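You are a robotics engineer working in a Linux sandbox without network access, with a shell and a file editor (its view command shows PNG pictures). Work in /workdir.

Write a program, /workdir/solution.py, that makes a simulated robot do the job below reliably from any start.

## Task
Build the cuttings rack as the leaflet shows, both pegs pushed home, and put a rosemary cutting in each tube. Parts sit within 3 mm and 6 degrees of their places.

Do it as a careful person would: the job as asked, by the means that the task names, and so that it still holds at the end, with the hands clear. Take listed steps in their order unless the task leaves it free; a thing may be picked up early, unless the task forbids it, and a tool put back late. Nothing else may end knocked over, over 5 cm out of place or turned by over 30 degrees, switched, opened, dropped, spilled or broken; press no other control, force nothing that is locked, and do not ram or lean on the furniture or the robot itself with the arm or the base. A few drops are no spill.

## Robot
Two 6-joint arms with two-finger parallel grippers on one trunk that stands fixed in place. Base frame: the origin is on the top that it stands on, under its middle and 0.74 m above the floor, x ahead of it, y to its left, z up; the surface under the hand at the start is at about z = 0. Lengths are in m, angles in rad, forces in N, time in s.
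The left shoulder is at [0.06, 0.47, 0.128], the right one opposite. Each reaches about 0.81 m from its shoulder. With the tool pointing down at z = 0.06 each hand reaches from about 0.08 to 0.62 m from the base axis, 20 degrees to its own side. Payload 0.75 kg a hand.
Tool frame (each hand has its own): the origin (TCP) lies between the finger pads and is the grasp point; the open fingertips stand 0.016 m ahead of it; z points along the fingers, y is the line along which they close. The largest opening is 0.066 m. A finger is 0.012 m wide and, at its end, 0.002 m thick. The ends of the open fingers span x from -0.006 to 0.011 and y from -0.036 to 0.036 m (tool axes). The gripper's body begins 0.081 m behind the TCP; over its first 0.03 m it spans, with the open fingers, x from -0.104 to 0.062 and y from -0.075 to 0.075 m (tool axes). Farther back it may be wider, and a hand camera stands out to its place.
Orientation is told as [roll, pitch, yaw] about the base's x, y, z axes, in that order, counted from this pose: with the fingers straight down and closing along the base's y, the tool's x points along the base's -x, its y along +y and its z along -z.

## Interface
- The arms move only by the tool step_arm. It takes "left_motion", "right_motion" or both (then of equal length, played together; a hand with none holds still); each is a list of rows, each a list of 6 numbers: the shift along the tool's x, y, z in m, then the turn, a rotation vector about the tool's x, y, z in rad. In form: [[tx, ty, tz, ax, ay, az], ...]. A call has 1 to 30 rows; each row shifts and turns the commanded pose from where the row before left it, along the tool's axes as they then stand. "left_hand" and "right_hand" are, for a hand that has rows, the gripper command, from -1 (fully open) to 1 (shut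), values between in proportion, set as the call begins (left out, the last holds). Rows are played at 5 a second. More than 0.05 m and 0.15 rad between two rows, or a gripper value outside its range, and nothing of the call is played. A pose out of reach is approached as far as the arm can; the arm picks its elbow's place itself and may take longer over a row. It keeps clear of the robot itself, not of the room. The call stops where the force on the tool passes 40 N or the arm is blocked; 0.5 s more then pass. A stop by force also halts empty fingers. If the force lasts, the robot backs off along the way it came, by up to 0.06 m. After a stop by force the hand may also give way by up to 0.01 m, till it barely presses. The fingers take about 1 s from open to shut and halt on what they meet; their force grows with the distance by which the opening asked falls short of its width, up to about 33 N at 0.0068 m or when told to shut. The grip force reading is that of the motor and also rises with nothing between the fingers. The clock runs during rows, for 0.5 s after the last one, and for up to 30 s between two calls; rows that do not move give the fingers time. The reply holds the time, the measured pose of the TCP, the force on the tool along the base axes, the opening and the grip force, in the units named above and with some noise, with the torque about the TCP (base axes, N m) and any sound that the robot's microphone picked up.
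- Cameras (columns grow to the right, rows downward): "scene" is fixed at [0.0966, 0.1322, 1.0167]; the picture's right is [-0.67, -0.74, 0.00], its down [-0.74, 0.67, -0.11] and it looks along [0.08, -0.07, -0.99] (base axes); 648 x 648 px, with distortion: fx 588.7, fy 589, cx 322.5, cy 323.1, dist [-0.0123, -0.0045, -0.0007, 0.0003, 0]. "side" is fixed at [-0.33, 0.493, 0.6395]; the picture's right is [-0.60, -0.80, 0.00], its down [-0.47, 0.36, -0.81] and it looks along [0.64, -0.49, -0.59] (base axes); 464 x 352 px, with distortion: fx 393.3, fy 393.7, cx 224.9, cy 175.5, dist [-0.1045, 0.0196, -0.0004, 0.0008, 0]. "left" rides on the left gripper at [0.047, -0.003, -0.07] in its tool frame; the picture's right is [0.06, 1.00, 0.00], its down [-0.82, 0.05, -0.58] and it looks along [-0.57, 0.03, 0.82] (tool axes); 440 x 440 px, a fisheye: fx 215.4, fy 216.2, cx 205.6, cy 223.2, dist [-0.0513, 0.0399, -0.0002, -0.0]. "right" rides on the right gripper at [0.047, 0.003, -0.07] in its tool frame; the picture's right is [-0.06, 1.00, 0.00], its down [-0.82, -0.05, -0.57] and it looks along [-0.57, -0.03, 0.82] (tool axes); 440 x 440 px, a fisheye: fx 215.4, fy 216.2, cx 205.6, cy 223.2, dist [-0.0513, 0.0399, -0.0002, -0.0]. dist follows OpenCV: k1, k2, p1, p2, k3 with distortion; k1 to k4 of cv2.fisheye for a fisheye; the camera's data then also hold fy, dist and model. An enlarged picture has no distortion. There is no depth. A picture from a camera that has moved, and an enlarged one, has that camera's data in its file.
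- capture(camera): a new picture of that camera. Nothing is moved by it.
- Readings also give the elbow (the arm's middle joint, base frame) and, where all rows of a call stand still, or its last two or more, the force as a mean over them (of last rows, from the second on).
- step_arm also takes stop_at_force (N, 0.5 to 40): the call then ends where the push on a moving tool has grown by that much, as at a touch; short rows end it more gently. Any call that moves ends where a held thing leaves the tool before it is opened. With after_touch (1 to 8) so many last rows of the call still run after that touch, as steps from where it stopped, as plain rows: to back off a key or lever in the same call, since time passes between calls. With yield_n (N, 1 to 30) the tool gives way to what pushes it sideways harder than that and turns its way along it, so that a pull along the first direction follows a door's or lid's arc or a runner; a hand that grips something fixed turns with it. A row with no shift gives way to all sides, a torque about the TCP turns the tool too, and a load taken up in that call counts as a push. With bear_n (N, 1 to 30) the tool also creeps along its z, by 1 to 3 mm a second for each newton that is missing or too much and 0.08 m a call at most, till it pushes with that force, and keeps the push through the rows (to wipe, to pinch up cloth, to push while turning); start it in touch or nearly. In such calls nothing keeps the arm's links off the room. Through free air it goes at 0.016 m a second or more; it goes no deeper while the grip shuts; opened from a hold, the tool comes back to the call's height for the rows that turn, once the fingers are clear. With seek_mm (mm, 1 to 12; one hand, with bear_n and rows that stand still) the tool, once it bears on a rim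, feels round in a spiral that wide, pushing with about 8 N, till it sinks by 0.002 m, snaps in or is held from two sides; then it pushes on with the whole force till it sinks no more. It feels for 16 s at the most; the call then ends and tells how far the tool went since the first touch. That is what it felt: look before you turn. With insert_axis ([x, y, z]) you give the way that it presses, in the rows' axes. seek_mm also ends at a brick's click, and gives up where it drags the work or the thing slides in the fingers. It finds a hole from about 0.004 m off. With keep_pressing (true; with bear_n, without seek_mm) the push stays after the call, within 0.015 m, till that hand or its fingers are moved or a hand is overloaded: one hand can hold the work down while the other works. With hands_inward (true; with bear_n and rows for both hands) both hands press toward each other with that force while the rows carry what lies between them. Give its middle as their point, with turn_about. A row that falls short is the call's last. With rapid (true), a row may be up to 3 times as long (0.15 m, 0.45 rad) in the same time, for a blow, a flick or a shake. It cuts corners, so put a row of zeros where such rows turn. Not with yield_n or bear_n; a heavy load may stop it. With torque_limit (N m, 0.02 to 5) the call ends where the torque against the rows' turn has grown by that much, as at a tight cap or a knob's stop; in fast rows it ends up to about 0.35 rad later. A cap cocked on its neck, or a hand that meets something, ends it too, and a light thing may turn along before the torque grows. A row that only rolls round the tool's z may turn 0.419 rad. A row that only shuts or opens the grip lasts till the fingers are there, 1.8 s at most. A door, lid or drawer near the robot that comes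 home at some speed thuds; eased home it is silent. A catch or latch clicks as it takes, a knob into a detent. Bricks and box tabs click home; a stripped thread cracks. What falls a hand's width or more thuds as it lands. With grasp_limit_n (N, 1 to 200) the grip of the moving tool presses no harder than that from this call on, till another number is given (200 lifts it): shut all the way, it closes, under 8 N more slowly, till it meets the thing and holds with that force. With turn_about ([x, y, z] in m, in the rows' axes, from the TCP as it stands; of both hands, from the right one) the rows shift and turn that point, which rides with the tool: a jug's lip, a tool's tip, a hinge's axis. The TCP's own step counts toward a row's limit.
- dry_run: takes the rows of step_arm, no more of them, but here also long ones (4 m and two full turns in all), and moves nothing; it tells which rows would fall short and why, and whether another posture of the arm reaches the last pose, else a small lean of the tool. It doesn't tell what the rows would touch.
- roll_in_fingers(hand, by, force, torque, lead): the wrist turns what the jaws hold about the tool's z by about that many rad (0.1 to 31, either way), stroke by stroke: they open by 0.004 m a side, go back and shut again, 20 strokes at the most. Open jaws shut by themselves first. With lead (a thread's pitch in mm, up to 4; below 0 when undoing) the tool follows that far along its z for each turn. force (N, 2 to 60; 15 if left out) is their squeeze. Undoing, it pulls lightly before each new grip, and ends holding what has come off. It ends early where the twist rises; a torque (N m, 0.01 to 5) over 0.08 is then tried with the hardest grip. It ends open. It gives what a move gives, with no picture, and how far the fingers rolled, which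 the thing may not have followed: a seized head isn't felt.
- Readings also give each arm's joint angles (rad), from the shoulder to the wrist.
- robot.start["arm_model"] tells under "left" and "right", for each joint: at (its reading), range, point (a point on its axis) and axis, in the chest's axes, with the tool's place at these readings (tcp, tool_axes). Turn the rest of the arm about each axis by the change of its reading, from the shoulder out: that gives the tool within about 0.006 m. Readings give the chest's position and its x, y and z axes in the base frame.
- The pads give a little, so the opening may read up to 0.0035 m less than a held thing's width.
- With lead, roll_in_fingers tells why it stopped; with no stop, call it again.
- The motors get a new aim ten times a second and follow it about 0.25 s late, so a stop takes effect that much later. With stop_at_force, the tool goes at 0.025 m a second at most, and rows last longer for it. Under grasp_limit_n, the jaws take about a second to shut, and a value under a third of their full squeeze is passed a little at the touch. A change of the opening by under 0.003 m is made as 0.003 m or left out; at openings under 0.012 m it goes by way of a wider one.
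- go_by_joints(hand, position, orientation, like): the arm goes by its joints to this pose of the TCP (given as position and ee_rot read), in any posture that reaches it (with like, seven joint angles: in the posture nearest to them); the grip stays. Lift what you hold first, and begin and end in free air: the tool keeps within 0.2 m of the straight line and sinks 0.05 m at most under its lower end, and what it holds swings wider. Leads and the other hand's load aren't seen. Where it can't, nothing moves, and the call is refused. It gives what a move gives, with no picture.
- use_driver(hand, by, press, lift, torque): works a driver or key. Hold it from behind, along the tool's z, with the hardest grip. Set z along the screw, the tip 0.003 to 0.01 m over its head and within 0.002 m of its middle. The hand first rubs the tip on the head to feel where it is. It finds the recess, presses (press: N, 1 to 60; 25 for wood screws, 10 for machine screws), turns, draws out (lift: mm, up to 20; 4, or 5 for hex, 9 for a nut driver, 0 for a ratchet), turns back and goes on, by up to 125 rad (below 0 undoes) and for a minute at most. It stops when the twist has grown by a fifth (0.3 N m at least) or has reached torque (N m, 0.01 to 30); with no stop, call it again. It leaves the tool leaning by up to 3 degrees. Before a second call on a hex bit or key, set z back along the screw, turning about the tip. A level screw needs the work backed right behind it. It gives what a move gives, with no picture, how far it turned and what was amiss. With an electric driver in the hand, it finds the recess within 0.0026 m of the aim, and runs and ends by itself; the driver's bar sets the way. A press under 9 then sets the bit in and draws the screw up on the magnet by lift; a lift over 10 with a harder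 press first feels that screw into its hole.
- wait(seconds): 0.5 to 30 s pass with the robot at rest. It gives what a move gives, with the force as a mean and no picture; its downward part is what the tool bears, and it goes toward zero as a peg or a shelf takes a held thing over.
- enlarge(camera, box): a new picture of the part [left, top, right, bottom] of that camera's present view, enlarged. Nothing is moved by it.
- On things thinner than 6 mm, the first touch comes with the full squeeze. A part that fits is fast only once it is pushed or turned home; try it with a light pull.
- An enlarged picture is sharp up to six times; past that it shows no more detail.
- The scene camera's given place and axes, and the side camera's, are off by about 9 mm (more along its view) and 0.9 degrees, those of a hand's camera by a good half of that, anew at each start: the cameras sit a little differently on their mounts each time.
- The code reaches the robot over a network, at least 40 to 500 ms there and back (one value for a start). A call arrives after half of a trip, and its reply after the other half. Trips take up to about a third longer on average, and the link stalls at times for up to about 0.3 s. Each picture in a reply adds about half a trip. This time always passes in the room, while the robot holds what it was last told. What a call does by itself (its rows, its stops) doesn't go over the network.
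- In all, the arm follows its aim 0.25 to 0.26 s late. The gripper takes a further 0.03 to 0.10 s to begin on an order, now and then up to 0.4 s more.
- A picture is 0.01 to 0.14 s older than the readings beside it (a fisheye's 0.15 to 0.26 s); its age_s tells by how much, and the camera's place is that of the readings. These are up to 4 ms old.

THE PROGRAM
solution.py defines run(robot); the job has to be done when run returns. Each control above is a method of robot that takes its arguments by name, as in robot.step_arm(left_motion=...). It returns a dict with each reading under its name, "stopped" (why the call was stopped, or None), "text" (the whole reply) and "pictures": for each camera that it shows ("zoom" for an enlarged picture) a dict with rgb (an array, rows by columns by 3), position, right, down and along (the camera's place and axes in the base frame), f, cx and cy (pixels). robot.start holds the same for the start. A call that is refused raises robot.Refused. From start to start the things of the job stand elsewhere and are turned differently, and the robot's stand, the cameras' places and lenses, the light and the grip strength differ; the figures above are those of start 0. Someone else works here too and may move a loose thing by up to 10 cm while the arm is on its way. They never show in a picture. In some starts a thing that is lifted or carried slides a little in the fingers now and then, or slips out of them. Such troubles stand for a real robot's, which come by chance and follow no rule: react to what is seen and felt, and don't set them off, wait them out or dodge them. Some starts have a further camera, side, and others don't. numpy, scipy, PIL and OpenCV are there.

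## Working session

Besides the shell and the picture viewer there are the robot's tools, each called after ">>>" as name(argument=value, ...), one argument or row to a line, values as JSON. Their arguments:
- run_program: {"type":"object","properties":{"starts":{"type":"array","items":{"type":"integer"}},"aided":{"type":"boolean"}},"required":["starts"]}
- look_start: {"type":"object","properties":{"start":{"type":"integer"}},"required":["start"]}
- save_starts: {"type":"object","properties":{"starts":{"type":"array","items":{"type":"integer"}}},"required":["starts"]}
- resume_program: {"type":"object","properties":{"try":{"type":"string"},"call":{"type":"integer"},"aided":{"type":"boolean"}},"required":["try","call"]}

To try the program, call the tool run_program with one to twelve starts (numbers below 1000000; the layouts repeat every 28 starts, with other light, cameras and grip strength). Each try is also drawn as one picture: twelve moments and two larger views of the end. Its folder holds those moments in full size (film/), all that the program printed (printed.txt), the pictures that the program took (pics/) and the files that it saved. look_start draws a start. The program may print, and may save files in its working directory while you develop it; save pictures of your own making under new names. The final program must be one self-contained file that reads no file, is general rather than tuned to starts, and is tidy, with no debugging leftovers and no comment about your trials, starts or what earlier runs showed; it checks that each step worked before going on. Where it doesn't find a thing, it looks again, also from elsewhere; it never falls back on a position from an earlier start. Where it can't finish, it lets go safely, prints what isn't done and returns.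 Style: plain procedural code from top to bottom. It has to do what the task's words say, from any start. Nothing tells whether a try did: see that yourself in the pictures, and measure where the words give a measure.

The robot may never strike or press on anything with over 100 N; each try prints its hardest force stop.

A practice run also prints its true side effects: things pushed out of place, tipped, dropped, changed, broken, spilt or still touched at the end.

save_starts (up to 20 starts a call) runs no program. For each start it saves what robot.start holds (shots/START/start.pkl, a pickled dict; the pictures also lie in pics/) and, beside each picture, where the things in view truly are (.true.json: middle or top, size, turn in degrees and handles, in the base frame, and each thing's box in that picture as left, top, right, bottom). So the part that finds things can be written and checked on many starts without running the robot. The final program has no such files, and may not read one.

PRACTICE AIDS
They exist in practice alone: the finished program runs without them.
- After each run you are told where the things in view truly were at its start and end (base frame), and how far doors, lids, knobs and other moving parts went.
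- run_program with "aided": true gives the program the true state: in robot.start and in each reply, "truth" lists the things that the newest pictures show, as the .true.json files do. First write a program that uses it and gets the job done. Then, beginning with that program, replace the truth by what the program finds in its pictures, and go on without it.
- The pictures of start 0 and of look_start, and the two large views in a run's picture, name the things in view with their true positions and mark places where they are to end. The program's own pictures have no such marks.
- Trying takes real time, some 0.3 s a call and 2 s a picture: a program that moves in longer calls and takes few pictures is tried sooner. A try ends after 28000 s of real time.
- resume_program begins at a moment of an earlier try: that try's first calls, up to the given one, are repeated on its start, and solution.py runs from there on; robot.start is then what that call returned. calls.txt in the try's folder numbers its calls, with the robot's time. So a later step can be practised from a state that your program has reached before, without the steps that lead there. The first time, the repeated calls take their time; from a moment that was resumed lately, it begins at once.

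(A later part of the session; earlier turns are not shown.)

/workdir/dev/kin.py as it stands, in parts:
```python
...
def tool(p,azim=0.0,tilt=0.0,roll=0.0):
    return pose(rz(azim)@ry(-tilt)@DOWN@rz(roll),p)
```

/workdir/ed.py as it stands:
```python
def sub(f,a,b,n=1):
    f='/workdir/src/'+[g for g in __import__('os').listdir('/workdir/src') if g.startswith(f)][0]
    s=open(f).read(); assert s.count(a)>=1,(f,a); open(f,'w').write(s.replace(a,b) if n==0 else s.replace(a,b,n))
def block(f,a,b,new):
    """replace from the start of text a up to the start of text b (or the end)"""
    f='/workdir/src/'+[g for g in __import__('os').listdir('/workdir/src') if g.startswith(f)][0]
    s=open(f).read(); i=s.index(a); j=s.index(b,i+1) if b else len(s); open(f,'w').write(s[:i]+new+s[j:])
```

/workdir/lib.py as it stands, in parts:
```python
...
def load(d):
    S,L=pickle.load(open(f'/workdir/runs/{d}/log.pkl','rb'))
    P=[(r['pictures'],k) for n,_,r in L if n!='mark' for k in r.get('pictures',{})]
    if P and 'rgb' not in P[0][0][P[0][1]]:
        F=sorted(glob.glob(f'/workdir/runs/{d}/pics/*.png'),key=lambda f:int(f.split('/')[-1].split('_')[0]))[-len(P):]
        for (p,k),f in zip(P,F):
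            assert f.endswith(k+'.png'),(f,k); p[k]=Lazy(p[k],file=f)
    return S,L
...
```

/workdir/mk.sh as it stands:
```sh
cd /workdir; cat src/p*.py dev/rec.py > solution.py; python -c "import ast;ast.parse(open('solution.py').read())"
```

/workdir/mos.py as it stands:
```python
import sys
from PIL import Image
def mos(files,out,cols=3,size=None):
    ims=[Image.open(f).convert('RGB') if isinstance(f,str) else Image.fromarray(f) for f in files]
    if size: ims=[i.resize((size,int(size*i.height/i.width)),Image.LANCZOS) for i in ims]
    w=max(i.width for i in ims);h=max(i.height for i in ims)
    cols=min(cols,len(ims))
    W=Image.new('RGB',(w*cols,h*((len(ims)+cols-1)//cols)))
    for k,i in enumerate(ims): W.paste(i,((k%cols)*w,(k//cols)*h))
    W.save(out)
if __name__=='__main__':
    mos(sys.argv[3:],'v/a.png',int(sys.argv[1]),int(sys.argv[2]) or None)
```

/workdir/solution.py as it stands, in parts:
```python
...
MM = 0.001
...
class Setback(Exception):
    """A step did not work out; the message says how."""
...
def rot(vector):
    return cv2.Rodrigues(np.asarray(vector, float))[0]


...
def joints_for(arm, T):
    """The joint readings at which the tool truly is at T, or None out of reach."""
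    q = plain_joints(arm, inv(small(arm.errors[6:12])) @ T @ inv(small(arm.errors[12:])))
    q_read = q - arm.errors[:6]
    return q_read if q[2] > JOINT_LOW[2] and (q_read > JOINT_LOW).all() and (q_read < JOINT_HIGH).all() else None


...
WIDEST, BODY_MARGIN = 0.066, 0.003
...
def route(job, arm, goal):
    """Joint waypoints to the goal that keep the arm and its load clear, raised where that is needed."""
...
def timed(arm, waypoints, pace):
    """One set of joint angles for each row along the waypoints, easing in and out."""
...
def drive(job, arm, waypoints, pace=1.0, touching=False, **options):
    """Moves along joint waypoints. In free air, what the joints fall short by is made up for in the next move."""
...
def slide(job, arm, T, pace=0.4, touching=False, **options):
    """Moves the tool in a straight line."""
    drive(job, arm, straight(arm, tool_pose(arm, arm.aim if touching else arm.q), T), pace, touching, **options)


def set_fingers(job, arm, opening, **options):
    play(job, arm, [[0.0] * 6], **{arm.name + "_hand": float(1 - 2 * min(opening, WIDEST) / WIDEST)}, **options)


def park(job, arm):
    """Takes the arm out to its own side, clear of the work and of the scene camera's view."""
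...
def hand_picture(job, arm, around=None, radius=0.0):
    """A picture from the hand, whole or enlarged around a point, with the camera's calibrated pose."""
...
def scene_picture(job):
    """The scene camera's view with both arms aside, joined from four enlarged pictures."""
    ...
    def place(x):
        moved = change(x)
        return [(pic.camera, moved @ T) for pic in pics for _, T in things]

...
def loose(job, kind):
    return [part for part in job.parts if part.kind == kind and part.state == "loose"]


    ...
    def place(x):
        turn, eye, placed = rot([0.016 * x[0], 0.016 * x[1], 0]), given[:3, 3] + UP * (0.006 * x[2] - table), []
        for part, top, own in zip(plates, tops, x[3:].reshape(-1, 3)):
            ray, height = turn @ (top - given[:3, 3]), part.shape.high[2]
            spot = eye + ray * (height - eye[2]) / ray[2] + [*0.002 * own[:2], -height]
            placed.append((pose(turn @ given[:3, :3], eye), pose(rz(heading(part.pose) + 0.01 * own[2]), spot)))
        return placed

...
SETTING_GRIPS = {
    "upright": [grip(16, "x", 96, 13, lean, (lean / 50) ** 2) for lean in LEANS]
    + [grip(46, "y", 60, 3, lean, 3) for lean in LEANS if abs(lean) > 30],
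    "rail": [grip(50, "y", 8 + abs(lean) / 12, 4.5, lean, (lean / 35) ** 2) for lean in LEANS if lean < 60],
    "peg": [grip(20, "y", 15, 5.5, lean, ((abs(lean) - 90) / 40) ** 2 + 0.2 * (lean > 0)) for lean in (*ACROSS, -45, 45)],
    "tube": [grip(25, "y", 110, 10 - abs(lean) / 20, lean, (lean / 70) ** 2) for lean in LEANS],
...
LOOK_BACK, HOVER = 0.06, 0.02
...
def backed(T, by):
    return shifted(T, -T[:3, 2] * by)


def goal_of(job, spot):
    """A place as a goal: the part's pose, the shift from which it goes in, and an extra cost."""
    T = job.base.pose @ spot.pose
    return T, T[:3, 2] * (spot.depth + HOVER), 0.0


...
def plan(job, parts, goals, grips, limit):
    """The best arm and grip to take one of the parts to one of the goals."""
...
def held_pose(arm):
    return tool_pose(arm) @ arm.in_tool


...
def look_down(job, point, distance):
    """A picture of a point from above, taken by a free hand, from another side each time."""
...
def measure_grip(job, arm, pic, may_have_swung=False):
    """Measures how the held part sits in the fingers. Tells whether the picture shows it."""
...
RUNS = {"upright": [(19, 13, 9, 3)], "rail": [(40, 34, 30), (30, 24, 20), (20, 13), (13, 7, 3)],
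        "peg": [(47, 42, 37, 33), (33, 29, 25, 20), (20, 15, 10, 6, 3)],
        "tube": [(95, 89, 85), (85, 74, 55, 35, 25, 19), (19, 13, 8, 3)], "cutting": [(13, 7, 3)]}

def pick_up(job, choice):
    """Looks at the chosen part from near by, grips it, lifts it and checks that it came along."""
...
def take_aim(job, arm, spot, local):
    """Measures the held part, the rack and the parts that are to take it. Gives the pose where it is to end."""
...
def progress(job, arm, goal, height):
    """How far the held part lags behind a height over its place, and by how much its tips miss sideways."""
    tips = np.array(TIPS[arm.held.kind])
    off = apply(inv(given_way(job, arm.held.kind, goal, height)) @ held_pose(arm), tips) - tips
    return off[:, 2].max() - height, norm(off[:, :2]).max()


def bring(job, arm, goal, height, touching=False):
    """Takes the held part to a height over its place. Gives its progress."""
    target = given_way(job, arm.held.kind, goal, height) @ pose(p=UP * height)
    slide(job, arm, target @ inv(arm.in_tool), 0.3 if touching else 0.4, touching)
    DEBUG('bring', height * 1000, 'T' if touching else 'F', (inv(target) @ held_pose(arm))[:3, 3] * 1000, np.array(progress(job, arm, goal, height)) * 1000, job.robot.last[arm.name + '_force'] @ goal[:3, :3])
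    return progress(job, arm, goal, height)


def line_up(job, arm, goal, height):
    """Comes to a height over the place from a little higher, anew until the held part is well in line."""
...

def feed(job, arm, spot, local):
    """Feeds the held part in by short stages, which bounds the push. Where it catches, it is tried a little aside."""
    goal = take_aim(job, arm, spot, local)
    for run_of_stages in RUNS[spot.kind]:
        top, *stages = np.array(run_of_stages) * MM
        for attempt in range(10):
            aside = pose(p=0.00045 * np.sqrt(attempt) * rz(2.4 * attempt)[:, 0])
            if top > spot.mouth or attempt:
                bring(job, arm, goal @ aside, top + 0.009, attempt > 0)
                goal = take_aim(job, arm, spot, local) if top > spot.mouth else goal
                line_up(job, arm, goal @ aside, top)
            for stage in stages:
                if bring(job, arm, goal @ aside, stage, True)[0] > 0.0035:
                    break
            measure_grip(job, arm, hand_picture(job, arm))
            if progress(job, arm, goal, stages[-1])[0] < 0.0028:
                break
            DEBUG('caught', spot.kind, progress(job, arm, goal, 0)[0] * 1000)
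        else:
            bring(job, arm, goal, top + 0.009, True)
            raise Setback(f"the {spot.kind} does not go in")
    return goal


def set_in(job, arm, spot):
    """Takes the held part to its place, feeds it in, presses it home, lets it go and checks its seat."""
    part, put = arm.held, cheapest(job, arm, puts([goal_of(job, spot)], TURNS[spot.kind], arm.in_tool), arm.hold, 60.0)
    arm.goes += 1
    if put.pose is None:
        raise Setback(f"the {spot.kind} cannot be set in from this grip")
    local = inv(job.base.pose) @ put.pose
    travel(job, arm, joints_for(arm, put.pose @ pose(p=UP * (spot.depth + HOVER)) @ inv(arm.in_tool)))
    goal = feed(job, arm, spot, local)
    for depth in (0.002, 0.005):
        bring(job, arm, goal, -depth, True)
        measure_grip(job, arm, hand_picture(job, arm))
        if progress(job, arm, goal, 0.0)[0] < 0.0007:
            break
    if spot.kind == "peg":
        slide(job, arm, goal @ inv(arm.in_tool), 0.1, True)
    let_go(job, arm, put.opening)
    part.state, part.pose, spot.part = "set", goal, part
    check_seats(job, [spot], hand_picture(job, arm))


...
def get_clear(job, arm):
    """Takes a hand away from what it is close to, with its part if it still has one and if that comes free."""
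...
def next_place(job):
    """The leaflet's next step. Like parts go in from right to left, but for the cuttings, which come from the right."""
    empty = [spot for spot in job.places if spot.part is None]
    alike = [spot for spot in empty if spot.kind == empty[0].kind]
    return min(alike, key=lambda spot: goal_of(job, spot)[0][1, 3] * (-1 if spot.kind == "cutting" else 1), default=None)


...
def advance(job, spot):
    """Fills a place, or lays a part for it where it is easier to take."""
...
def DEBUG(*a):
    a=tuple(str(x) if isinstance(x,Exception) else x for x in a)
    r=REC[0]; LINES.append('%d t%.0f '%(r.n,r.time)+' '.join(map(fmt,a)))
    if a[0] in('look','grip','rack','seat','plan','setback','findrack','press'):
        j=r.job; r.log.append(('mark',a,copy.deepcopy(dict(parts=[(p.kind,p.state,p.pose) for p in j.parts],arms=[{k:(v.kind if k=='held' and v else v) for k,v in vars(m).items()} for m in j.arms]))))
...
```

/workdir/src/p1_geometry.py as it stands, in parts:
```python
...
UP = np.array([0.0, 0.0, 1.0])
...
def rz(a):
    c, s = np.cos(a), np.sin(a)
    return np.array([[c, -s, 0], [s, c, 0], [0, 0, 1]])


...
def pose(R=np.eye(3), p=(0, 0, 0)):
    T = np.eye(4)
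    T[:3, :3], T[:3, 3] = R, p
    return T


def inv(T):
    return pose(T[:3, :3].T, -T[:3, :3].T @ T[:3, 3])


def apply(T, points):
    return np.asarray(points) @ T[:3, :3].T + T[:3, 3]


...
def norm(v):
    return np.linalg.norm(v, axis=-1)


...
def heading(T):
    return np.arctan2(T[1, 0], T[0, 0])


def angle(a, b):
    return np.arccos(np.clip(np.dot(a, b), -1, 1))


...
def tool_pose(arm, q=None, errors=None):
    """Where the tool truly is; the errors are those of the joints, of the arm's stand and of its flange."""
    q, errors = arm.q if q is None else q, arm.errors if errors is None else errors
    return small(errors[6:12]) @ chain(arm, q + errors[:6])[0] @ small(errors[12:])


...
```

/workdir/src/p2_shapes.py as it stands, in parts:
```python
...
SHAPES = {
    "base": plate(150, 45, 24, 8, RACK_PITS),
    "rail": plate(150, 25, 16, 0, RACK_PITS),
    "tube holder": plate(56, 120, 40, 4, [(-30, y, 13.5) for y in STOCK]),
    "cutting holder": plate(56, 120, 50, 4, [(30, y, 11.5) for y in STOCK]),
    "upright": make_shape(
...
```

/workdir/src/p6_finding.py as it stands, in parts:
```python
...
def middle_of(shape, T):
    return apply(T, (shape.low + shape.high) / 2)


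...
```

View /workdir/v/a.png

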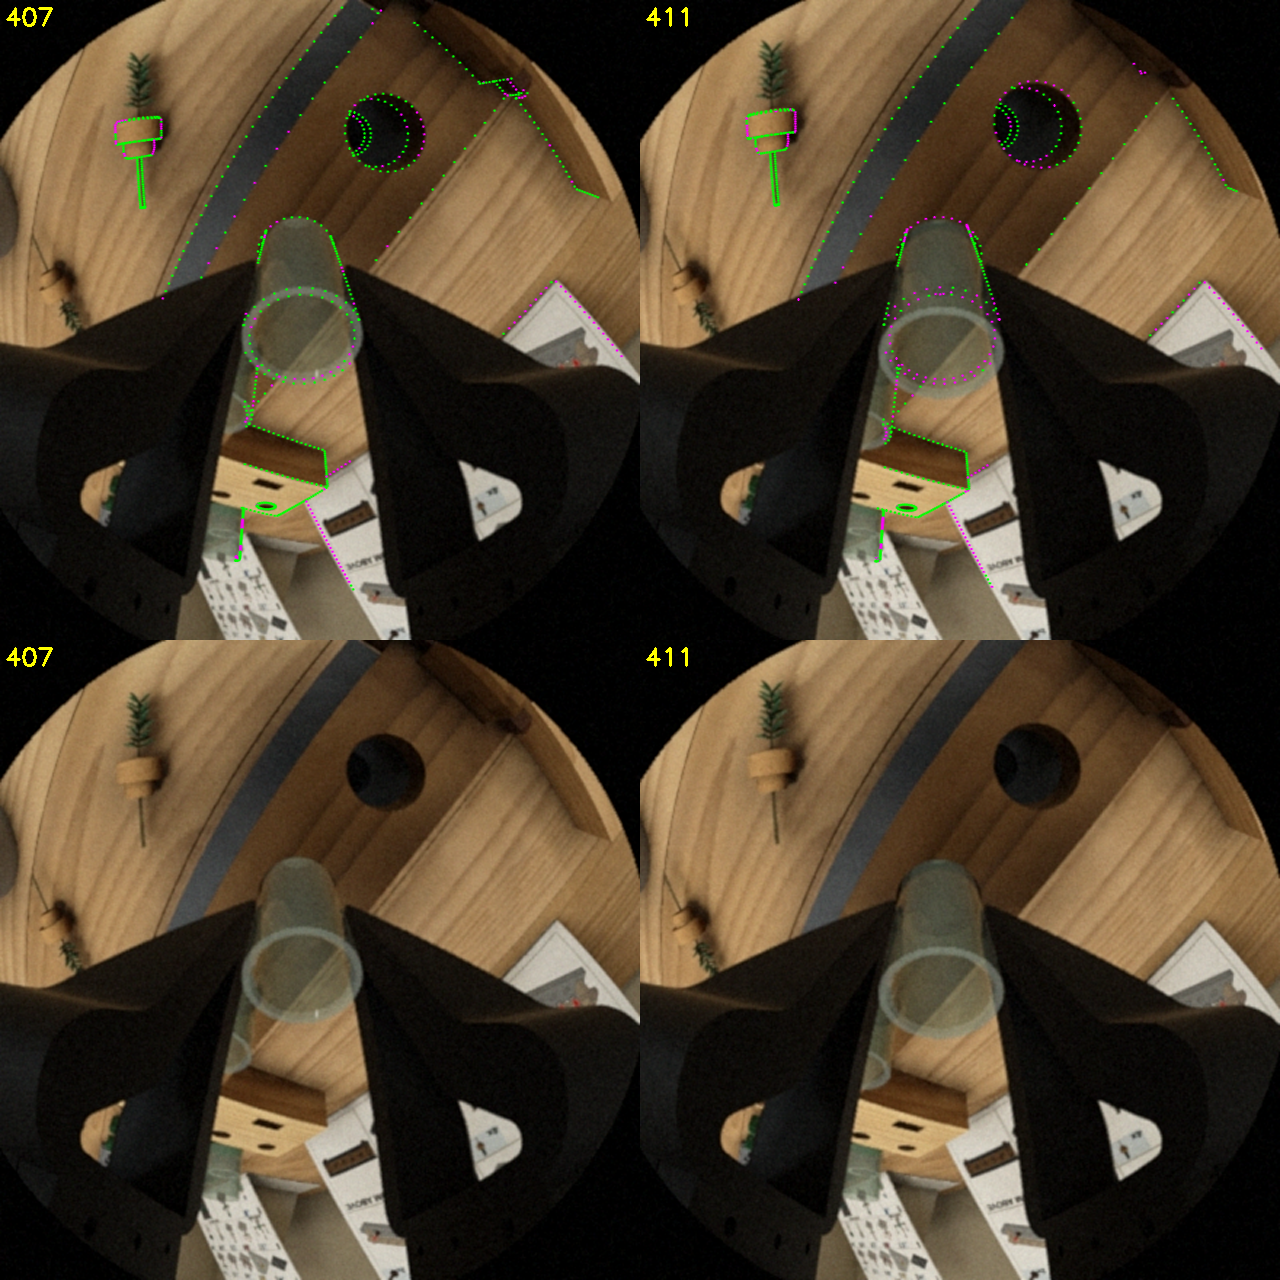

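```bash
cd /workdir; cat > g6.py <<'E'
import os,re,numpy as np
R=[]
for d in sorted(os.listdir('runs')):
    if int(d[:3]) not in(19,21,25) or not os.path.exists(f'runs/{d}/debug.txt'): continue
    lines=open(f'runs/{d}/debug.txt').read().split('\n'); acc=None
    for i,l in enumerate(lines[:-3]):
        w=l.split()
        if len(w)>4 and w[2]=='bring' and w[3]=='89.00': acc=[]
        if acc is not None and len(w)>3 and w[2]=='grip' and w[3]=='tube': acc.append(np.array(re.findall(r'\[(.*?)\]',l)[2].split(),float))
        if acc is not None and len(w)>4 and w[2]=='bring' and w[3]=='13.00' and w[4]=='T':
            try:
                g=re.findall(r'\[(.*?)\]',l); v=np.array(g[0].split(),float); f=np.array(re.findall(r'\[(.*?)\]',lines[i+1])[2].split(),float)
            except Exception: acc=None; continue
            s=np.sum(acc,0); R.append([*s[:2],*v[:2],f[2]>7]); acc=None
R=np.array(R); print(len(R),'caught',R[:,4].sum()); 
for nm,m in (('pass',R[:,4]==0),('caught',R[:,4]==1)):
    x=R[m]; print(nm,'rot',x[:,:2].mean(0).round(2),x[:,:2].std(0).round(2),'off',x[:,2:4].mean(0).round(2),x[:,2:4].std(0).round(2))
    t=np.column_stack([x[:,2]+np.radians(x[:,1])*110,x[:,3]+np.radians(x[:,0])*110]); print(' tip without updates',t.mean(0).round(2),t.std(0).round(2)); print(np.sort(t[:,0]).round(1))
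E
python g6.py
```

```text
80 caught 26.0
pass rot [-0.02 -0.33] [0.12 0.37] off [0.09 0.06] [0.85 0.63]
 tip without updates [-0.54  0.01] [1.14 0.7 ]
[-4.3 -4.  -2.3 -2.1 -1.9 -1.9 -1.8 -1.3 -1.2 -1.2 -1.1 -1.1 -1.  -1.
 -1.  -0.9 -0.9 -0.9 -0.8 -0.8 -0.8 -0.7 -0.7 -0.7 -0.7 -0.6 -0.6 -0.5
 -0.5 -0.4 -0.4 -0.3 -0.2 -0.2 -0.2 -0.1 -0.1 -0.  -0.   0.   0.1  0.2
  0.3  0.3  0.3  0.4  0.4  0.5  0.5  0.7  1.   1.4  1.7  2.2]
caught rot [-0.06 -0.55] [0.1  0.33] off [ 0.06 -0.02] [0.77 0.59]
 tip without updates [-1.   -0.13] [0.98 0.66]
[-3.4 -2.7 -2.4 -2.4 -2.  -1.9 -1.6 -1.3 -1.2 -1.1 -1.  -1.  -1.  -1.
 -0.9 -0.8 -0.5 -0.4 -0.4 -0.2 -0.1  0.1  0.1  0.1  0.3  0.7]
```

```bash
cd /workdir; cat > g7.py <<'E'
from lib import *
import os
R=[]
for d in sorted(os.listdir('runs')):
    if int(d[:3]) not in(19,21,25) or not os.path.exists(f'runs/{d}/log.pkl'): continue
    S,L=pickle.load(open(f'runs/{d}/log.pkl','rb')); truth=None; pushed=False
    for name,k,r in L:
        if name!='mark':
            truth=r.get('truth') or truth; continue
        if k[0]=='plan': pushed=False
        if k[0]=='grip' and k[1]=='tube' and truth and not pushed:
            arm=[Record(**x) for x in r['arms'] if x['held']][0]; tool=tool_pose(arm); T=tool@arm.in_tool
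            B=[P for kk,s,P in r['parts'] if kk=='base'][0]
            tb=[t for t in truth if t['name']=='slate base']; tt=[t for t in truth if t['name']=='clear tube']
            if not tb or not tt: continue
            c=middle_of(SHAPES['tube'],T); t=min(tt,key=lambda t:norm(np.array(t['centre'])-c))
            y=np.radians(tb[0]['yaw']); y+=np.pi*(np.cos(y-heading(B))<0)
            TB=pose(rz(y),np.array(tb[0]['centre'])-[0,0,0.012]); e=apply(inv(B),c); tr=apply(inv(TB),t['centre'])
            if abs(e[1])<0.004 and abs(e[0])<0.085 and norm(e-tr)<0.005:
                err=T[:3,:3].T@B[:3,:3]@(tr-e)*1000; R.append([(e[2]-0.0705)*1000,*err,np.degrees(angle(tool[:3,2],-UP))])
                if e[2]<0.095: pushed=True
R=np.array(R)
for lo,hi in ((10,25),(80,90),(98,108),(108,120)):
    x=R[(R[:,0]>lo)&(R[:,0]<hi)]; print(lo,hi,len(x),'true-est in part frame',x[:,1:4].mean(0),x[:,1:4].std(0), 'lean',x[:,4].mean())
E
python g7.py
```

```text
10 25 79 true-est in part frame [-0.263 -0.111 -0.877] [0.58  0.579 0.535] lean 6.778159893482641
80 90 99 true-est in part frame [-0.322 -0.187 -0.657] [0.771 0.594 0.85 ] lean 6.828200967710386
98 108 104 true-est in part frame [-0.428 -0.15  -0.761] [1.02  0.567 0.612] lean 7.0018857261273375
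108 120 73 true-est in part frame [-0.001 -0.138 -0.565] [0.672 0.65  0.864] lean 6.7529085350814215
```

```bash
cd /workdir; awk '$1>=712 && $1<=740' runs/025_start55/debug.txt | grep -v " F \|seat\|bring" | cut -c1-130 | head -30; grep "^8 .*cutting 0" runs/025_start55/debug.txt;  echo; awk '$1>=463 && $1<=480' runs/025_start51/debug.txt | grep "cutting" | cut -c1-130 | head; cat runs/025_*/debug.txt runs/021_*/debug.txt | awk '$3=="look"{print $4,$5}' | sort | awk '{a[$1]=a[$1]" "$2; n[$1]++} END{for(k in a) print k,n[k],substr(a[k],1,110)}'
```

```text
712 t1398 rack 0.72 591 [-0.18  0.31  0.1   0.06  0.02 -0.07]
712 t1398 plan cutting 0.00 None 30.00 None None
712 t1398 plan cutting 2.00 None 30.00 None None
712 t1398 plan cutting 4.00 None 30.00 None None
712 t1398 setback no cutting can be gripped where it is
718 t1424 findrack [0.79, 0.73, 0.74, 0.26, 0.28, 0.2, 0.2] [ 0.05  0.17 -0.18]
718 t1424 survey cutting holder 0.90 [0.   0.04 0.02]
718 t1424 survey tube holder 0.90 [-0.11 -0.06  0.23]
718 t1424 survey leaflet 0.88 [-0.28 -0.05  0.66]
718 t1424 survey tank 0.71 [ 0.04 -0.01 -0.09]
718 t1424 survey cutting 0.27 [-1.46  0.71 -0.03]
718 t1424 cutting 0.27 [109.28 546.64  14.25]
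718 t1424 cutting 0.00 [ 222.42 -178.15   49.86]
718 t1424 cutting 0.00 [ 282.52 -177.78   49.85]
718 t1424 cutting 0.00 [ 343.24 -170.93   49.76]
718 t1424 cutting 0.00 [ 403.01 -170.43   49.73]
718 t1424 cutting 0.30 [ 14.6  526.02  14.54]
718 t1424 cutting 0.28 [ 14.87 526.41  14.68]
718 t1424 cutting 0.27 [320.55 104.03  14.37]
718 t1424 cutting 0.25 [200.95  43.48  14.48]
718 t1424 cutting 0.21 [316.71 190.25  14.53]
718 t1424 cutting 0.21 [ 11.66 523.92  14.62]
718 t1424 cutting 0.20 [204.52  52.39  14.53]
718 t1424 cutting 0.18 [208.77  44.55  14.66]
718 t1424 cutting 0.17 [319.07 130.2   14.49]
718 t1424 cutting 0.13 [318.12  84.72  14.5 ]
718 t1424 cutting 0.12 [  1.95 493.97  14.53]
718 t1424 cutting 0.11 [ 13.25 503.19  14.56]
718 t1424 cutting 0.09 [  5.14 495.41  14.58]
718 t1424 cutting 0.08 [ 12.76 527.93  14.53]
8 t11 cutting 0.00 [ 222.45 -178.02   49.85]
8 t11 cutting 0.00 [ 282.02 -177.58   49.82]
8 t11 cutting 0.00 [ 343.47 -170.94   49.77]
8 t11 cutting 0.00 [ 402.51 -170.35   49.7 ]
8 t11 cutting 0.77 [ 243.87 -281.9    14.56]
8 t11 cutting 0.73 [ 184.85 -283.51   14.54]
8 t11 cutting 0.73 [ 184.85 -283.5    14.55]
8 t11 cutting 0.69 [146.89 112.65  14.44]
8 t11 cutting 0.58 [148.03 113.26  14.46]
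8 t11 cutting 0.30 [ 14.54 525.72  14.57]
8 t11 cutting 0.21 [ 10.4  523.63  14.62]
8 t11 cutting 0.18 [441.29 408.9   14.56]
8 t11 cutting 0.14 [ 59.48 528.45  14.58]
8 t11 cutting 0.10 [  4.11 491.56  14.46]
8 t11 cutting 0.08 [ -8.04 518.74  14.53]
8 t11 cutting 0.08 [ -7.93 518.8   14.52]
8 t11 cutting 0.08 [-16.99 506.87  14.52]
8 t11 cutting 0.08 [  7.11 516.61  14.59]
8 t11 cutting 0.07 [ 13.2  528.18  14.51]
8 t11 cutting 0.07 [ 65.49 525.99  14.38]
8 t11 cutting 0.06 [ 93.78 519.72  14.71]
8 t11 cutting 0.05 [ 91.59 456.07  14.45]
8 t11 cutting 0.05 [ 13.09 528.2   14.5 ]
8 t11 cutting 0.05 [-42.05 -56.36  14.44]
8 t11 cutting 0.05 [-40.66 -58.83  14.45]
8 t11 cutting 0.04 [ 85.53 522.42  14.53]
8 t11 cutting 0.04 [ 65.99 494.57  14.5 ]
8 t11 cutting 0.01 [ -6.74 518.93  14.58]
8 t11 cutting 0.00 [-35.79 -71.84  14.47]
8 t11 cutting 0.00 [102.62 -47.05  14.47]
8 t11 cutting 0.00 [452.41 421.34  14.43]
8 t11 cutting 0.00 [437.77 434.14  14.48]
8 t11 cutting 0.00 [449.38 418.06  14.78]
8 t11 cutting 0.00 [ 234.91 -272.     14.56]
8 t11 cutting 0.00 [ 234.96 -271.63   14.48]
8 t11 cutting 0.00 [141.58 124.72  14.53]
8 t11 cutting 0.00 [140.21 124.22  14.39]
8 t11 cutting 0.00 [118.64 -32.07  14.49]
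8 t11 cutting 0.00 [ 96.28 -50.71  14.47]
8 t11 cutting 0.00 [ 97.34 -47.02  14.53]
8 t11 cutting 0.00 [ 170.62 -280.44   14.54]
8 t11 cutting 0.00 [ 185.27 -285.46   14.42]
8 t11 cutting 0.00 [ 186.78 -304.41   14.52]
8 t11 cutting 0.00 [-51.3  -69.75  14.48]
8 t11 cutting 0.27 [105.91 539.87  14.46]
8 t11 cutting 0.07 [-15.66 508.78  14.56]
8 t11 cutting 0.04 [ 14.76 529.12  14.51]
8 t11 cutting 0.01 [-28.5    2.6   14.49]
8 t11 cutting 0.01 [-27.37   2.43  14.36]
8 t11 cutting 0.00 [-32.3  -20.44  14.53]
8 t11 cutting 0.00 [-37.63 -19.94  14.52]
8 t11 cutting 0.00 [-50.65 -13.06  14.5 ]
8 t11 cutting 0.37 [112.13 547.13  14.37]

463 t794 setback the fingers did not close on the cutting
470 t805 survey cutting holder 0.85 [ 0.09 -0.07 -0.25]
470 t805 survey cutting 0.20 [-1.98  1.14 -0.08]
470 t805 survey cutting 0.72 [ 0.01  0.04 -0.01]
470 t805 survey cutting 0.67 [-0.01 -0.06 -0.02]
470 t805 cutting 0.00 [199.62 -14.01  14.95]
470 t805 cutting 0.00 [239.52 -69.77  50.  ]
470 t805 cutting 0.00 [300.24 -67.39  50.  ]
470 t805 cutting 0.00 [358.51 -69.29  49.97]
470 t805 cutting 0.00 [417.54 -69.6   49.93]
upright 56  0.51 0.51 0.54 0.58 0.59 0.60 0.60 0.60 0.60 0.61 0.62 0.62 0.62 0.63 0.63 0.64 0.64 0.64 0.64 0.65 0.65 0.65
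rail 30  0.21 0.70 0.71 0.72 0.72 0.72 0.73 0.73 0.73 0.74 0.74 0.74 0.74 0.74 0.76 0.76 0.76 0.76 0.77 0.77 0.77 0.77
cutting 191  0.15 0.20 0.31 0.33 0.54 0.54 0.55 0.55 0.56 0.57 0.57 0.58 0.58 0.58 0.58 0.58 0.58 0.59 0.60 0.60 0.61 0.61
tube 120  0.38 0.39 0.41 0.41 0.42 0.42 0.44 0.44 0.46 0.46 0.46 0.47 0.47 0.47 0.48 0.48 0.48 0.48 0.48 0.49 0.49 0.49
peg 83  0.57 0.57 0.57 0.57 0.60 0.60 0.63 0.63 0.63 0.64 0.65 0.65 0.65 0.65 0.66 0.66 0.68 0.68 0.68 0.68 0.68 0.69
```

```bash
cd /workdir; cat > g8.py <<'E'
import glob,re,collections,numpy as np
A=collections.defaultdict(list)
for f in glob.glob('runs/02[15]_*/debug.txt')+glob.glob('runs/019_*/debug.txt'):
    for l in open(f):
        w=l.split()
        if len(w)<5: continue
        if w[2] in('grip','seat'):
            v=max(map(float,re.findall(r'\[(.*?)\]',l)[0].split(',')))
            if v>0: A[w[2],w[3]].append(v)
        if w[2]=='survey' and w[4]!='holder': A['survey',w[3]].append(float(w[4]))
        if w[2] in('upright','peg','tube','cutting') and int(w[0])<12 and float(w[3])>0.3: A['first',w[2]].append(float(w[3]))
for k in sorted(A):
    v=np.sort(A[k]); print(k,len(v),v[:6],np.percentile(v,[2,5,10,25,50]).round(2))
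E
python g8.py
```

```text
Traceback (most recent call last):
  File "/workdir/g8.py", line 11, in <module>
    if w[2] in('upright','peg','tube','cutting') and int(w[0])<12 and float(w[3])>0.3: A['first',w[2]].append(float(w[3]))
                                                                      ~~~~~^^^^^^
ValueError: could not convert string to float: 'holder'
```

```bash
cd /workdir; sed -i "s/and int(w\[0\])<12 and/and int(w[0])<12 and w[3]!='holder' and/" g8.py; python g8.py
```

```text
('first', 'cutting') 96 [0.37 0.37 0.52 0.58 0.6  0.61] [0.5  0.61 0.64 0.66 0.72]
('first', 'peg') 52 [0.34 0.36 0.37 0.47 0.5  0.59] [0.36 0.42 0.59 0.75 0.8 ]
('first', 'tube') 81 [0.45 0.47 0.48 0.48 0.49 0.49] [0.48 0.49 0.53 0.57 0.6 ]
('first', 'upright') 40 [0.44 0.65 0.7  0.72 0.73 0.74] [0.6  0.7  0.73 0.75 0.8 ]
('grip', 'cutting') 389 [0.19 0.29 0.3  0.31 0.31 0.33] [0.39 0.47 0.6  0.66 0.72]
('grip', 'peg') 329 [0.43 0.43 0.44 0.44 0.44 0.46] [0.48 0.5  0.54 0.61 0.69]
('grip', 'rail') 175 [0.73 0.73 0.73 0.74 0.74 0.74] [0.74 0.76 0.79 0.83 0.84]
('grip', 'tube') 741 [0.23 0.29 0.29 0.35 0.37 0.37] [0.47 0.51 0.55 0.6  0.65]
('grip', 'upright') 200 [0.62 0.64 0.64 0.64 0.65 0.65] [0.65 0.67 0.69 0.71 0.74]
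('seat', 'cutting') 294 [0.04 0.05 0.05 0.08 0.09 0.09] [0.11 0.18 0.35 0.54 0.61]
('seat', 'peg') 342 [0.12 0.14 0.15 0.26 0.27 0.3 ] [0.38 0.48 0.54 0.59 0.64]
('seat', 'rail') 55 [0.5  0.61 0.65 0.69 0.7  0.72] [0.61 0.68 0.72 0.76 0.79]
('seat', 'tube') 363 [0.01 0.03 0.07 0.09 0.12 0.16] [0.19 0.31 0.39 0.53 0.6 ]
('seat', 'upright') 127 [0.06 0.11 0.22 0.33 0.44 0.46] [0.28 0.46 0.53 0.61 0.67]
('survey', 'cutting') 173 [0.2  0.27 0.29 0.33 0.33 0.33] [0.33 0.36 0.59 0.65 0.69]
('survey', 'leaflet') 42 [0.74 0.84 0.84 0.84 0.84 0.84] [0.82 0.84 0.84 0.84 0.89]
('survey', 'peg') 24 [0.58 0.58 0.58 0.58 0.59 0.59] [0.58 0.58 0.58 0.59 0.81]
('survey', 'rail') 7 [0.89 0.89 0.89 0.89 0.89 0.89] [0.89 0.89 0.89 0.89 0.89]
('survey', 'tank') 42 [0.65 0.7  0.71 0.71 0.71 0.72] [0.69 0.71 0.71 0.72 0.72]
('survey', 'tube') 79 [0.   0.21 0.22 0.37 0.37 0.43] [0.22 0.37 0.45 0.48 0.57]
('survey', 'upright') 7 [0.43 0.43 0.43 0.43 0.43 0.43] [0.43 0.43 0.43 0.43 0.43]
```

```bash
cd /workdir; cat > e10.py <<'E'
from ed import *
sub('p9','''        "tube": [(95, 89, 85), (85, 74, 55, 35, 25, 19), (19, 13, 8, 3)], "cutting": [(13, 7, 3)]}''','''        "tube": [(95, 89, 85), (85, 74, 55, 35, 25, 19), (19, 13, 7), (7, 3)], "cutting": [(13, 7, 3)]}''')
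block('p9','def feed(','def set_in(','''def aside(kind, catches):
    """Where a part is tried after catching: ever farther round its place. A tube is leaned, as the rail holds its middle."""
    way, top = np.sqrt(catches) * rz(2.4 * catches)[:, 0], pose(p=0.13 * UP)
    return top @ pose(rot(np.cross(way * [0.01, 0.006, 0], UP))) @ inv(top) if kind == "tube" else pose(p=0.00045 * way)


def feed(job, arm, spot, local):
    """Feeds the held part in by short stages, which bounds the push. Where it catches, it is tried a little aside.

    A tube that catches is drawn right out, as it may have turned in the fingers and the rail hides its end.
    """
    goal, runs, step, catches, anew = take_aim(job, arm, spot, local), RUNS[spot.kind], 0, 0, True
    while step < len(runs):
        top, *stages = np.array(runs[step]) * MM
        if anew:
            bring(job, arm, goal @ aside(spot.kind, catches), top + 0.009, catches > 0)
            if catches == 10:
                raise Setback(f"the {spot.kind} does not go in")
            goal = take_aim(job, arm, spot, local) if top > spot.mouth else goal
            line_up(job, arm, goal @ aside(spot.kind, catches), top)
        for stage in stages:
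            if bring(job, arm, goal @ aside(spot.kind, catches), stage, True)[0] > 0.0035:
                break
        measure_grip(job, arm, hand_picture(job, arm))
        anew = progress(job, arm, goal, stages[-1])[0] > 0.0028
        if anew:
            DEBUG('caught', spot.kind, progress(job, arm, goal, 0)[0] * 1000)
            step, catches = 0 if spot.kind == "tube" else step, catches + 1
        else:
            step, catches = step + 1, catches if spot.kind == "tube" else 0
    return goal


''')
E
python e10.py; cat > dev/x8.py <<'E'
def work(job):
    rng=np.random.default_rng(int(abs(job.robot.start['left_position'][1])*1e4)); built=rng.random()<0.5
    NAMES={'base':'slate base','rail':'oak rail','upright':'oak upright','peg':'walnut peg','tube':'clear tube','cutting':'corked cutting'}
    if built:
        while (spot:=next_place(job)).kind!='peg': advance(job,spot)
    order=[s for s in job.places if s.part is None and s.kind!='rail']
    order=[order[k] for k in rng.permutation(len(order)) if order[k].kind!='cutting' or k%2]+([] if built else [job.places[2]])
    for spot in order:
        try:
            parts=loose(job,spot.kind)
            if not parts: continue
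            direct=plan(job,parts,[goal_of(job,spot)],SETTING_GRIPS,30.0)
            if not direct.arm: continue
            pick_up(job,direct); arm=direct.arm; u=rng.uniform(-0.5,1.3)
            if u>0.1:
                q=joints_for(arm,direct.put.pose@pose(p=UP*(spot.depth+HOVER))@inv(arm.in_tool))
                path=timed(arm,[arm.q]+route(job,arm,q),1.0); drive(job,arm,list(path[1:max(2,int(u*len(path)))]))
            at=held_pose(arm); set_fingers(job,arm,arm.opening+0.012); arm.held.state='lost'; arm.held=None
            job.robot.wait(seconds=2.0); slide(job,arm,backed(tool_pose(arm),0.03))
            for a in job.arms: park(job,a)
            tr=job.robot.capture(camera='scene').get('truth') or []
            old=getattr(job,'oldtruth',None) or job.robot.start['truth']; job.oldtruth=tr
            c=[t for t in tr if t['name']==NAMES[spot.kind]]
            c=max(c,key=lambda t:min([norm(np.array(t['centre'])-o['centre']) for o in old if o['name']==t['name']]+[1]),default=None)
            DEBUG('DROP',spot.kind,u,at,c); DEBUG('press','drop',spot.kind,at,c)
            scene_picture(job)
            for _ in range(3):
                if c: look_down(job,np.array(c['centre'])+rng.normal(size=3)*[0.01,0.01,0],0.26); DEBUG('press','view')
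        except Setback as e:
            DEBUG('setback',e)
            for a in job.arms:
                get_clear(job,a)
                if a.held: set_fingers(job,a,WIDEST); a.held.state='lost'; a.held=None
E
sh mk.sh; cat dev/x8.py >> solution.py; cp solution.py v/x8_solution.py
```

```text
(no output)
```

>>> run_program(
  starts=[38,45,47,50,51,55],
  aided=true,
)

```text
start 38: the program ran to its end; ended at 889 s after 405 calls; force stops 0; side effects: none; picture: runs/026_start38/film.png
truly, at the start (base frame, m): slate base middle [0.277, 0.004, 0.012], turned -97.0 degrees; oak rail middle [0.413, 0.011, 0.008], turned -81.0 degrees; oak upright middle [0.376, 0.215, 0.081], turned -90.0 degrees; walnut peg middle [0.27, 0.216, 0.05], turned -88.0 degrees; clear tube middle [0.226, 0.275, 0.067], turned -90.0 degrees; clear tube middle [0.286, 0.275, 0.067], turned -90.0 degrees; clear tube middle [0.346, 0.275, 0.067], turned -90.0 degrees; clear tube middle [0.406, 0.275, 0.067], turned -90.0 degrees; oak upright middle [0.376, -0.215, 0.091], turned -90.0 degrees; walnut peg middle [0.276, -0.24, 0.06], turned -76.0 degrees; corked cutting middle [0.075, -0.249, 0.015], turned -127.0 degrees; corked cutting middle [0.139, -0.176, 0.014], turned 177.0 degrees; corked cutting middle [0.318, -0.37, 0.014], turned 4.0 degrees; corked cutting middle [0.371, -0.331, 0.014], turned -77.0 degrees; rack leaflet middle [0.585, -0.095, 0.133], turned -89.0 degrees; water tank middle [0.399, -0.405, 0.05], turned -90.0 degrees
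truly, at the end (base frame, m): slate base middle [0.277, 0.004, 0.012], turned -97.0 degrees; oak rail middle [0.412, 0.008, 0.008], turned -87.0 degrees; oak upright middle [0.347, 0.131, 0.031], turned 173.0 degrees; walnut peg middle [0.181, 0.187, 0.01], turned 42.0 degrees; clear tube middle [0.243, 0.171, 0.026], turned -102.0 degrees; clear tube middle [0.352, 0.028, 0.013], turned 3.0 degrees; clear tube middle [0.273, 0.071, 0.07], turned -110.0 degrees; clear tube middle [0.267, -0.073, 0.071], turned -162.0 degrees; oak upright middle [0.175, -0.098, 0.021], turned 173.0 degrees; walnut peg middle [0.26, -0.204, 0.06], turned -18.0 degrees; corked cutting middle [0.039, -0.218, 0.014], turned -127.0 degrees; corked cutting middle [0.169, -0.154, 0.016], turned 45.0 degrees; corked cutting middle [0.318, -0.37, 0.014], turned 4.0 degrees; corked cutting middle [0.371, -0.331, 0.014], turned -77.0 degrees; pipe cross middle [0.284, -0.515, 0.021], turned -90.0 degrees; waterer base middle [0.309, -0.75, 0.022], turned -90.0 degrees
The rack is built and planted.
t 888.4 782

start 45: the program ran to its end; ended at 805 s after 398 calls; force stops 0; side effects: none; picture: runs/026_start45/film.png
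truly, at the start (base frame, m): slate base middle [0.296, 0.108, 0.012], turned -78.0 degrees; oak rail middle [0.418, 0.111, 0.008], turned -89.0 degrees; oak upright middle [0.376, 0.315, 0.081], turned -90.0 degrees; walnut peg middle [0.26, 0.313, 0.05], turned 83.0 degrees; clear tube middle [0.226, 0.375, 0.067], turned -90.0 degrees; clear tube middle [0.286, 0.375, 0.067], turned -90.0 degrees; clear tube middle [0.346, 0.375, 0.067], turned -90.0 degrees; clear tube middle [0.406, 0.375, 0.067], turned -90.0 degrees; oak upright middle [0.376, -0.115, 0.091], turned -90.0 degrees; walnut peg middle [0.238, -0.117, 0.06], turned -89.0 degrees; corked cutting middle [0.5, -0.187, 0.015], turned 140.0 degrees; corked cutting middle [0.158, -0.063, 0.015], turned -105.0 degrees; corked cutting middle [0.057, -0.19, 0.015], turned 68.0 degrees; corked cutting middle [0.289, -0.22, 0.015], turned -106.0 degrees; rack leaflet middle [0.58, 0.125, 0.133], turned -88.0 degrees; water tank middle [0.399, -0.305, 0.05], turned -90.0 degrees
truly, at the end (base frame, m): slate base middle [0.296, 0.108, 0.012], turned -78.0 degrees; oak rail middle [0.411, 0.111, 0.008], turned -88.0 degrees; oak upright middle [0.216, 0.264, 0.023], turned -89.0 degrees; walnut peg middle [0.289, 0.252, 0.043], turned -5.0 degrees; clear tube middle [0.301, 0.082, 0.071], turned -129.0 degrees; clear tube middle [0.28, 0.184, 0.071], turned -108.0 degrees; clear tube middle [0.346, 0.375, 0.067], turned -89.0 degrees; clear tube middle [0.328, 0.23, 0.031], turned -119.0 degrees; oak upright middle [0.437, -0.071, 0.023], turned 82.0 degrees; walnut peg middle [0.249, -0.115, 0.06], turned -91.0 degrees; corked cutting middle [0.5, -0.187, 0.015], turned 140.0 degrees; corked cutting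 middle [0.265, -0.044, 0.014], turned 40.0 degrees; corked cutting middle [0.017, -0.159, 0.014], turned 69.0 degrees; corked cutting middle [0.289, -0.22, 0.015], turned -106.0 degrees; waterer base middle [0.309, -0.65, 0.022], turned -90.0 degrees; pipe cross middle [0.284, -0.415, 0.021], turned -90.0 degrees
The rack is built and planted.
t 804.5 711

start 47: the program ran to its end; ended at 743 s after 374 calls; force stops 0; side effects: none; picture: runs/026_start47/film.png
truly, at the start (base frame, m): slate base middle [0.26, 0.069, 0.012], turned 94.0 degrees; oak rail middle [0.396, 0.099, 0.008], turned 77.0 degrees; oak upright middle [0.376, 0.315, 0.081], turned -90.0 degrees; walnut peg middle [0.295, 0.322, 0.05], turned -81.0 degrees; clear tube middle [0.226, 0.375, 0.067], turned -90.0 degrees; clear tube middle [0.286, 0.375, 0.067], turned -90.0 degrees; clear tube middle [0.346, 0.375, 0.067], turned -90.0 degrees; clear tube middle [0.406, 0.375, 0.067], turned -90.0 degrees; oak upright middle [0.376, -0.115, 0.091], turned -90.0 degrees; walnut peg middle [0.257, -0.113, 0.06], turned 9.0 degrees; corked cutting middle [0.147, 0.169, 0.015], turned 0.0 degrees; corked cutting middle [0.118, -0.002, 0.015], turned -24.0 degrees; corked cutting middle [0.109, -0.259, 0.015], turned -65.0 degrees; corked cutting middle [0.346, -0.24, 0.015], turned -52.0 degrees; rack leaflet middle [0.568, 0.055, 0.133], turned -89.0 degrees; water tank middle [0.399, -0.305, 0.05], turned -90.0 degrees
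truly, at the end (base frame, m): slate base middle [0.26, 0.069, 0.012], turned 95.0 degrees; oak rail middle [0.401, 0.098, 0.008], turned 76.0 degrees; oak upright middle [0.35, 0.159, 0.017], turned -14.0 degrees; walnut peg middle [0.295, 0.322, 0.05], turned -81.0 degrees; clear tube middle [0.292, 0.135, 0.087], turned -120.0 degrees; clear tube middle [0.189, 0.02, 0.028], turned -99.0 degrees; clear tube middle [0.333, 0.449, 0.035], turned 161.0 degrees; clear tube middle [0.406, 0.375, 0.067], turned -92.0 degrees; oak upright middle [0.444, -0.143, 0.057], turned 180.0 degrees; walnut peg middle [0.319, -0.095, 0.06], turned 144.0 degrees; corked cutting middle [0.191, 0.167, 0.014], turned -175.0 degrees; corked cutting middle [0.116, -0.001, 0.014], turned -4.0 degrees; corked cutting middle [0.12, -0.297, 0.014], turned 143.0 degrees; corked cutting middle [0.346, -0.24, 0.015], turned -52.0 degrees; waterer base middle [0.309, -0.65, 0.022], turned -90.0 degrees; pipe cross middle [0.284, -0.415, 0.021], turned -90.0 degrees
The rack is built and planted.
t 742.8 673

start 50: the program ran to its end; ended at 800 s after 382 calls; force stops 0; side effects: none; picture: runs/026_start50/film.png
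truly, at the start (base frame, m): slate base middle [0.139, 0.192, 0.012], turned 75.0 degrees; oak rail middle [0.395, 0.182, 0.008], turned -105.0 degrees; oak upright middle [0.376, 0.415, 0.081], turned -90.0 degrees; walnut peg middle [0.254, 0.424, 0.05], turned -84.0 degrees; clear tube middle [0.226, 0.475, 0.067], turned -90.0 degrees; clear tube middle [0.286, 0.475, 0.067], turned -90.0 degrees; clear tube middle [0.346, 0.475, 0.067], turned -90.0 degrees; clear tube middle [0.406, 0.475, 0.067], turned -90.0 degrees; oak upright middle [0.376, -0.015, 0.091], turned -90.0 degrees; walnut peg middle [0.254, -0.017, 0.06], turned -82.0 degrees; corked cutting middle [0.301, 0.079, 0.015], turned 82.0 degrees; corked cutting middle [0.165, -0.073, 0.015], turned 38.0 degrees; corked cutting middle [0.571, -0.093, 0.015], turned -33.0 degrees; corked cutting middle [0.256, -0.167, 0.015], turned -175.0 degrees; tank lid middle [0.439, -0.385, 0.015], turned -90.0 degrees; waterer base middle [0.309, -0.55, 0.022], turned -90.0 degrees
truly, at the end (base frame, m): slate base middle [0.139, 0.192, 0.012], turned 75.0 degrees; oak rail middle [0.139, 0.192, 0.092], turned -105.0 degrees; oak upright middle [0.106, 0.071, 0.065], turned -105.0 degrees; walnut peg middle [0.298, 0.314, 0.01], turned -85.0 degrees; clear tube middle [0.13, 0.361, 0.013], turned -56.0 degrees; clear tube middle [0.286, 0.476, 0.067], turned -91.0 degrees; clear tube middle [0.145, 0.217, 0.071], turned -167.0 degrees; clear tube middle [0.493, 0.472, 0.033], turned -95.0 degrees; oak upright middle [0.172, 0.312, 0.065], turned 75.0 degrees; walnut peg middle [0.241, 0.081, 0.01], turned 109.0 degrees; corked cutting middle [0.302, 0.137, 0.014], turned -95.0 degrees; corked cutting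 middle [0.165, -0.073, 0.015], turned 38.0 degrees; corked cutting middle [0.591, -0.08, 0.014], turned -27.0 degrees; corked cutting middle [0.256, -0.167, 0.015], turned -175.0 degrees; potted herb middle [0.224, -0.725, 0.042], turned -90.0 degrees; waterer base middle [0.309, -0.55, 0.022], turned -90.0 degrees
The rack is built and planted.
t 799.3 789

start 51: the program ran to its end; ended at 723 s after 361 calls; force stops 0; side effects: none; picture: runs/026_start51/film.png
truly, at the start (base frame, m): slate base middle [0.152, 0.198, 0.012], turned -121.0 degrees; oak rail middle [0.362, 0.208, 0.008], turned -83.0 degrees; oak upright middle [0.376, 0.415, 0.081], turned -90.0 degrees; walnut peg middle [0.256, 0.417, 0.05], turned -91.0 degrees; clear tube middle [0.226, 0.475, 0.067], turned -90.0 degrees; clear tube middle [0.286, 0.475, 0.067], turned -90.0 degrees; clear tube middle [0.346, 0.475, 0.067], turned -90.0 degrees; clear tube middle [0.406, 0.475, 0.067], turned -90.0 degrees; oak upright middle [0.376, -0.015, 0.091], turned -90.0 degrees; walnut peg middle [0.236, -0.035, 0.06], turned -91.0 degrees; corked cutting middle [0.266, -0.221, 0.014], turned 82.0 degrees; corked cutting middle [0.54, -0.06, 0.015], turned 76.0 degrees; corked cutting middle [0.17, -0.025, 0.015], turned -22.0 degrees; corked cutting middle [0.153, -0.152, 0.015], turned -138.0 degrees; waterer leaflet middle [0.593, -0.55, 0.133], turned -90.0 degrees; tank lid middle [0.439, -0.385, 0.015], turned -90.0 degrees
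truly, at the end (base frame, m): slate base middle [0.152, 0.198, 0.012], turned -121.0 degrees; oak rail middle [0.336, 0.201, 0.008], turned -89.0 degrees; oak upright middle [0.184, 0.047, 0.008], turned 5.0 degrees; walnut peg middle [0.256, 0.417, 0.05], turned -91.0 degrees; clear tube middle [0.225, 0.475, 0.067], turned -91.0 degrees; clear tube middle [0.286, 0.475, 0.067], turned -90.0 degrees; clear tube middle [0.263, 0.166, 0.013], turned -17.0 degrees; clear tube middle [0.139, 0.175, 0.071], turned -156.0 degrees; oak upright middle [0.293, -0.033, 0.058], turned 94.0 degrees; walnut peg middle [0.311, -0.085, 0.06], turned -102.0 degrees; corked cutting middle [0.136, 0.142, 0.038], turned -61.0 degrees; corked cutting middle [0.54, -0.06, 0.015], turned 76.0 degrees; corked cutting middle [0.17, -0.025, 0.015], turned -22.0 degrees; corked cutting middle [0.182, 0.102, 0.016], turned 83.0 degrees; potted herb middle [0.224, -0.725, 0.042], turned -90.0 degrees; waterer base middle [0.309, -0.55, 0.022], turned -90.0 degrees
The rack is built and planted.
t 722.4 676

start 55: the program ran to its end; ended at 905 s after 410 calls; force stops 0; side effects: none; picture: runs/026_start55/film.png
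truly, at the start (base frame, m): slate base middle [0.256, 0.1, 0.012], turned -90.0 degrees; oak rail middle [0.394, 0.104, 0.008], turned -86.0 degrees; oak upright middle [0.376, 0.315, 0.081], turned -90.0 degrees; walnut peg middle [0.259, 0.328, 0.05], turned -79.0 degrees; clear tube middle [0.226, 0.375, 0.067], turned -90.0 degrees; clear tube middle [0.286, 0.375, 0.067], turned -90.0 degrees; clear tube middle [0.346, 0.375, 0.067], turned -90.0 degrees; clear tube middle [0.406, 0.375, 0.067], turned -90.0 degrees; oak upright middle [0.376, -0.115, 0.091], turned -90.0 degrees; walnut peg middle [0.28, -0.135, 0.06], turned -75.0 degrees; corked cutting middle [0.24, -0.277, 0.014], turned -139.0 degrees; corked cutting middle [0.148, 0.119, 0.015], turned -151.0 degrees; corked cutting middle [0.179, -0.281, 0.015], turned -101.0 degrees; corked cutting middle [0.113, -0.023, 0.015], turned 43.0 degrees; rack leaflet middle [0.576, 0.006, 0.133], turned -91.0 degrees; water tank middle [0.399, -0.305, 0.05], turned -90.0 degrees
truly, at the end (base frame, m): slate base middle [0.256, 0.1, 0.012], turned -90.0 degrees; oak rail middle [0.255, 0.117, 0.117], turned -89.0 degrees; oak upright middle [0.241, 0.153, 0.032], turned -135.0 degrees; walnut peg middle [0.19, 0.268, 0.01], turned -74.0 degrees; clear tube middle [0.256, 0.079, 0.071], turned -116.0 degrees; clear tube middle [0.114, 0.155, 0.013], turned 56.0 degrees; clear tube middle [0.342, 0.319, 0.052], turned -2.0 degrees; clear tube middle [0.25, 0.034, 0.071], turned -135.0 degrees; oak upright middle [0.35, -0.193, 0.058], turned 92.0 degrees; walnut peg middle [0.278, -0.1, 0.06], turned -26.0 degrees; corked cutting middle [0.239, -0.277, 0.014], turned -160.0 degrees; corked cutting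 middle [0.143, 0.093, 0.014], turned -74.0 degrees; corked cutting middle [0.208, -0.242, 0.014], turned 22.0 degrees; corked cutting middle [0.113, -0.023, 0.015], turned 43.0 degrees; waterer base middle [0.309, -0.65, 0.022], turned -90.0 degrees; pipe cross middle [0.284, -0.415, 0.021], turned -90.0 degrees
The rack is built and planted.
t 904.1 808
```

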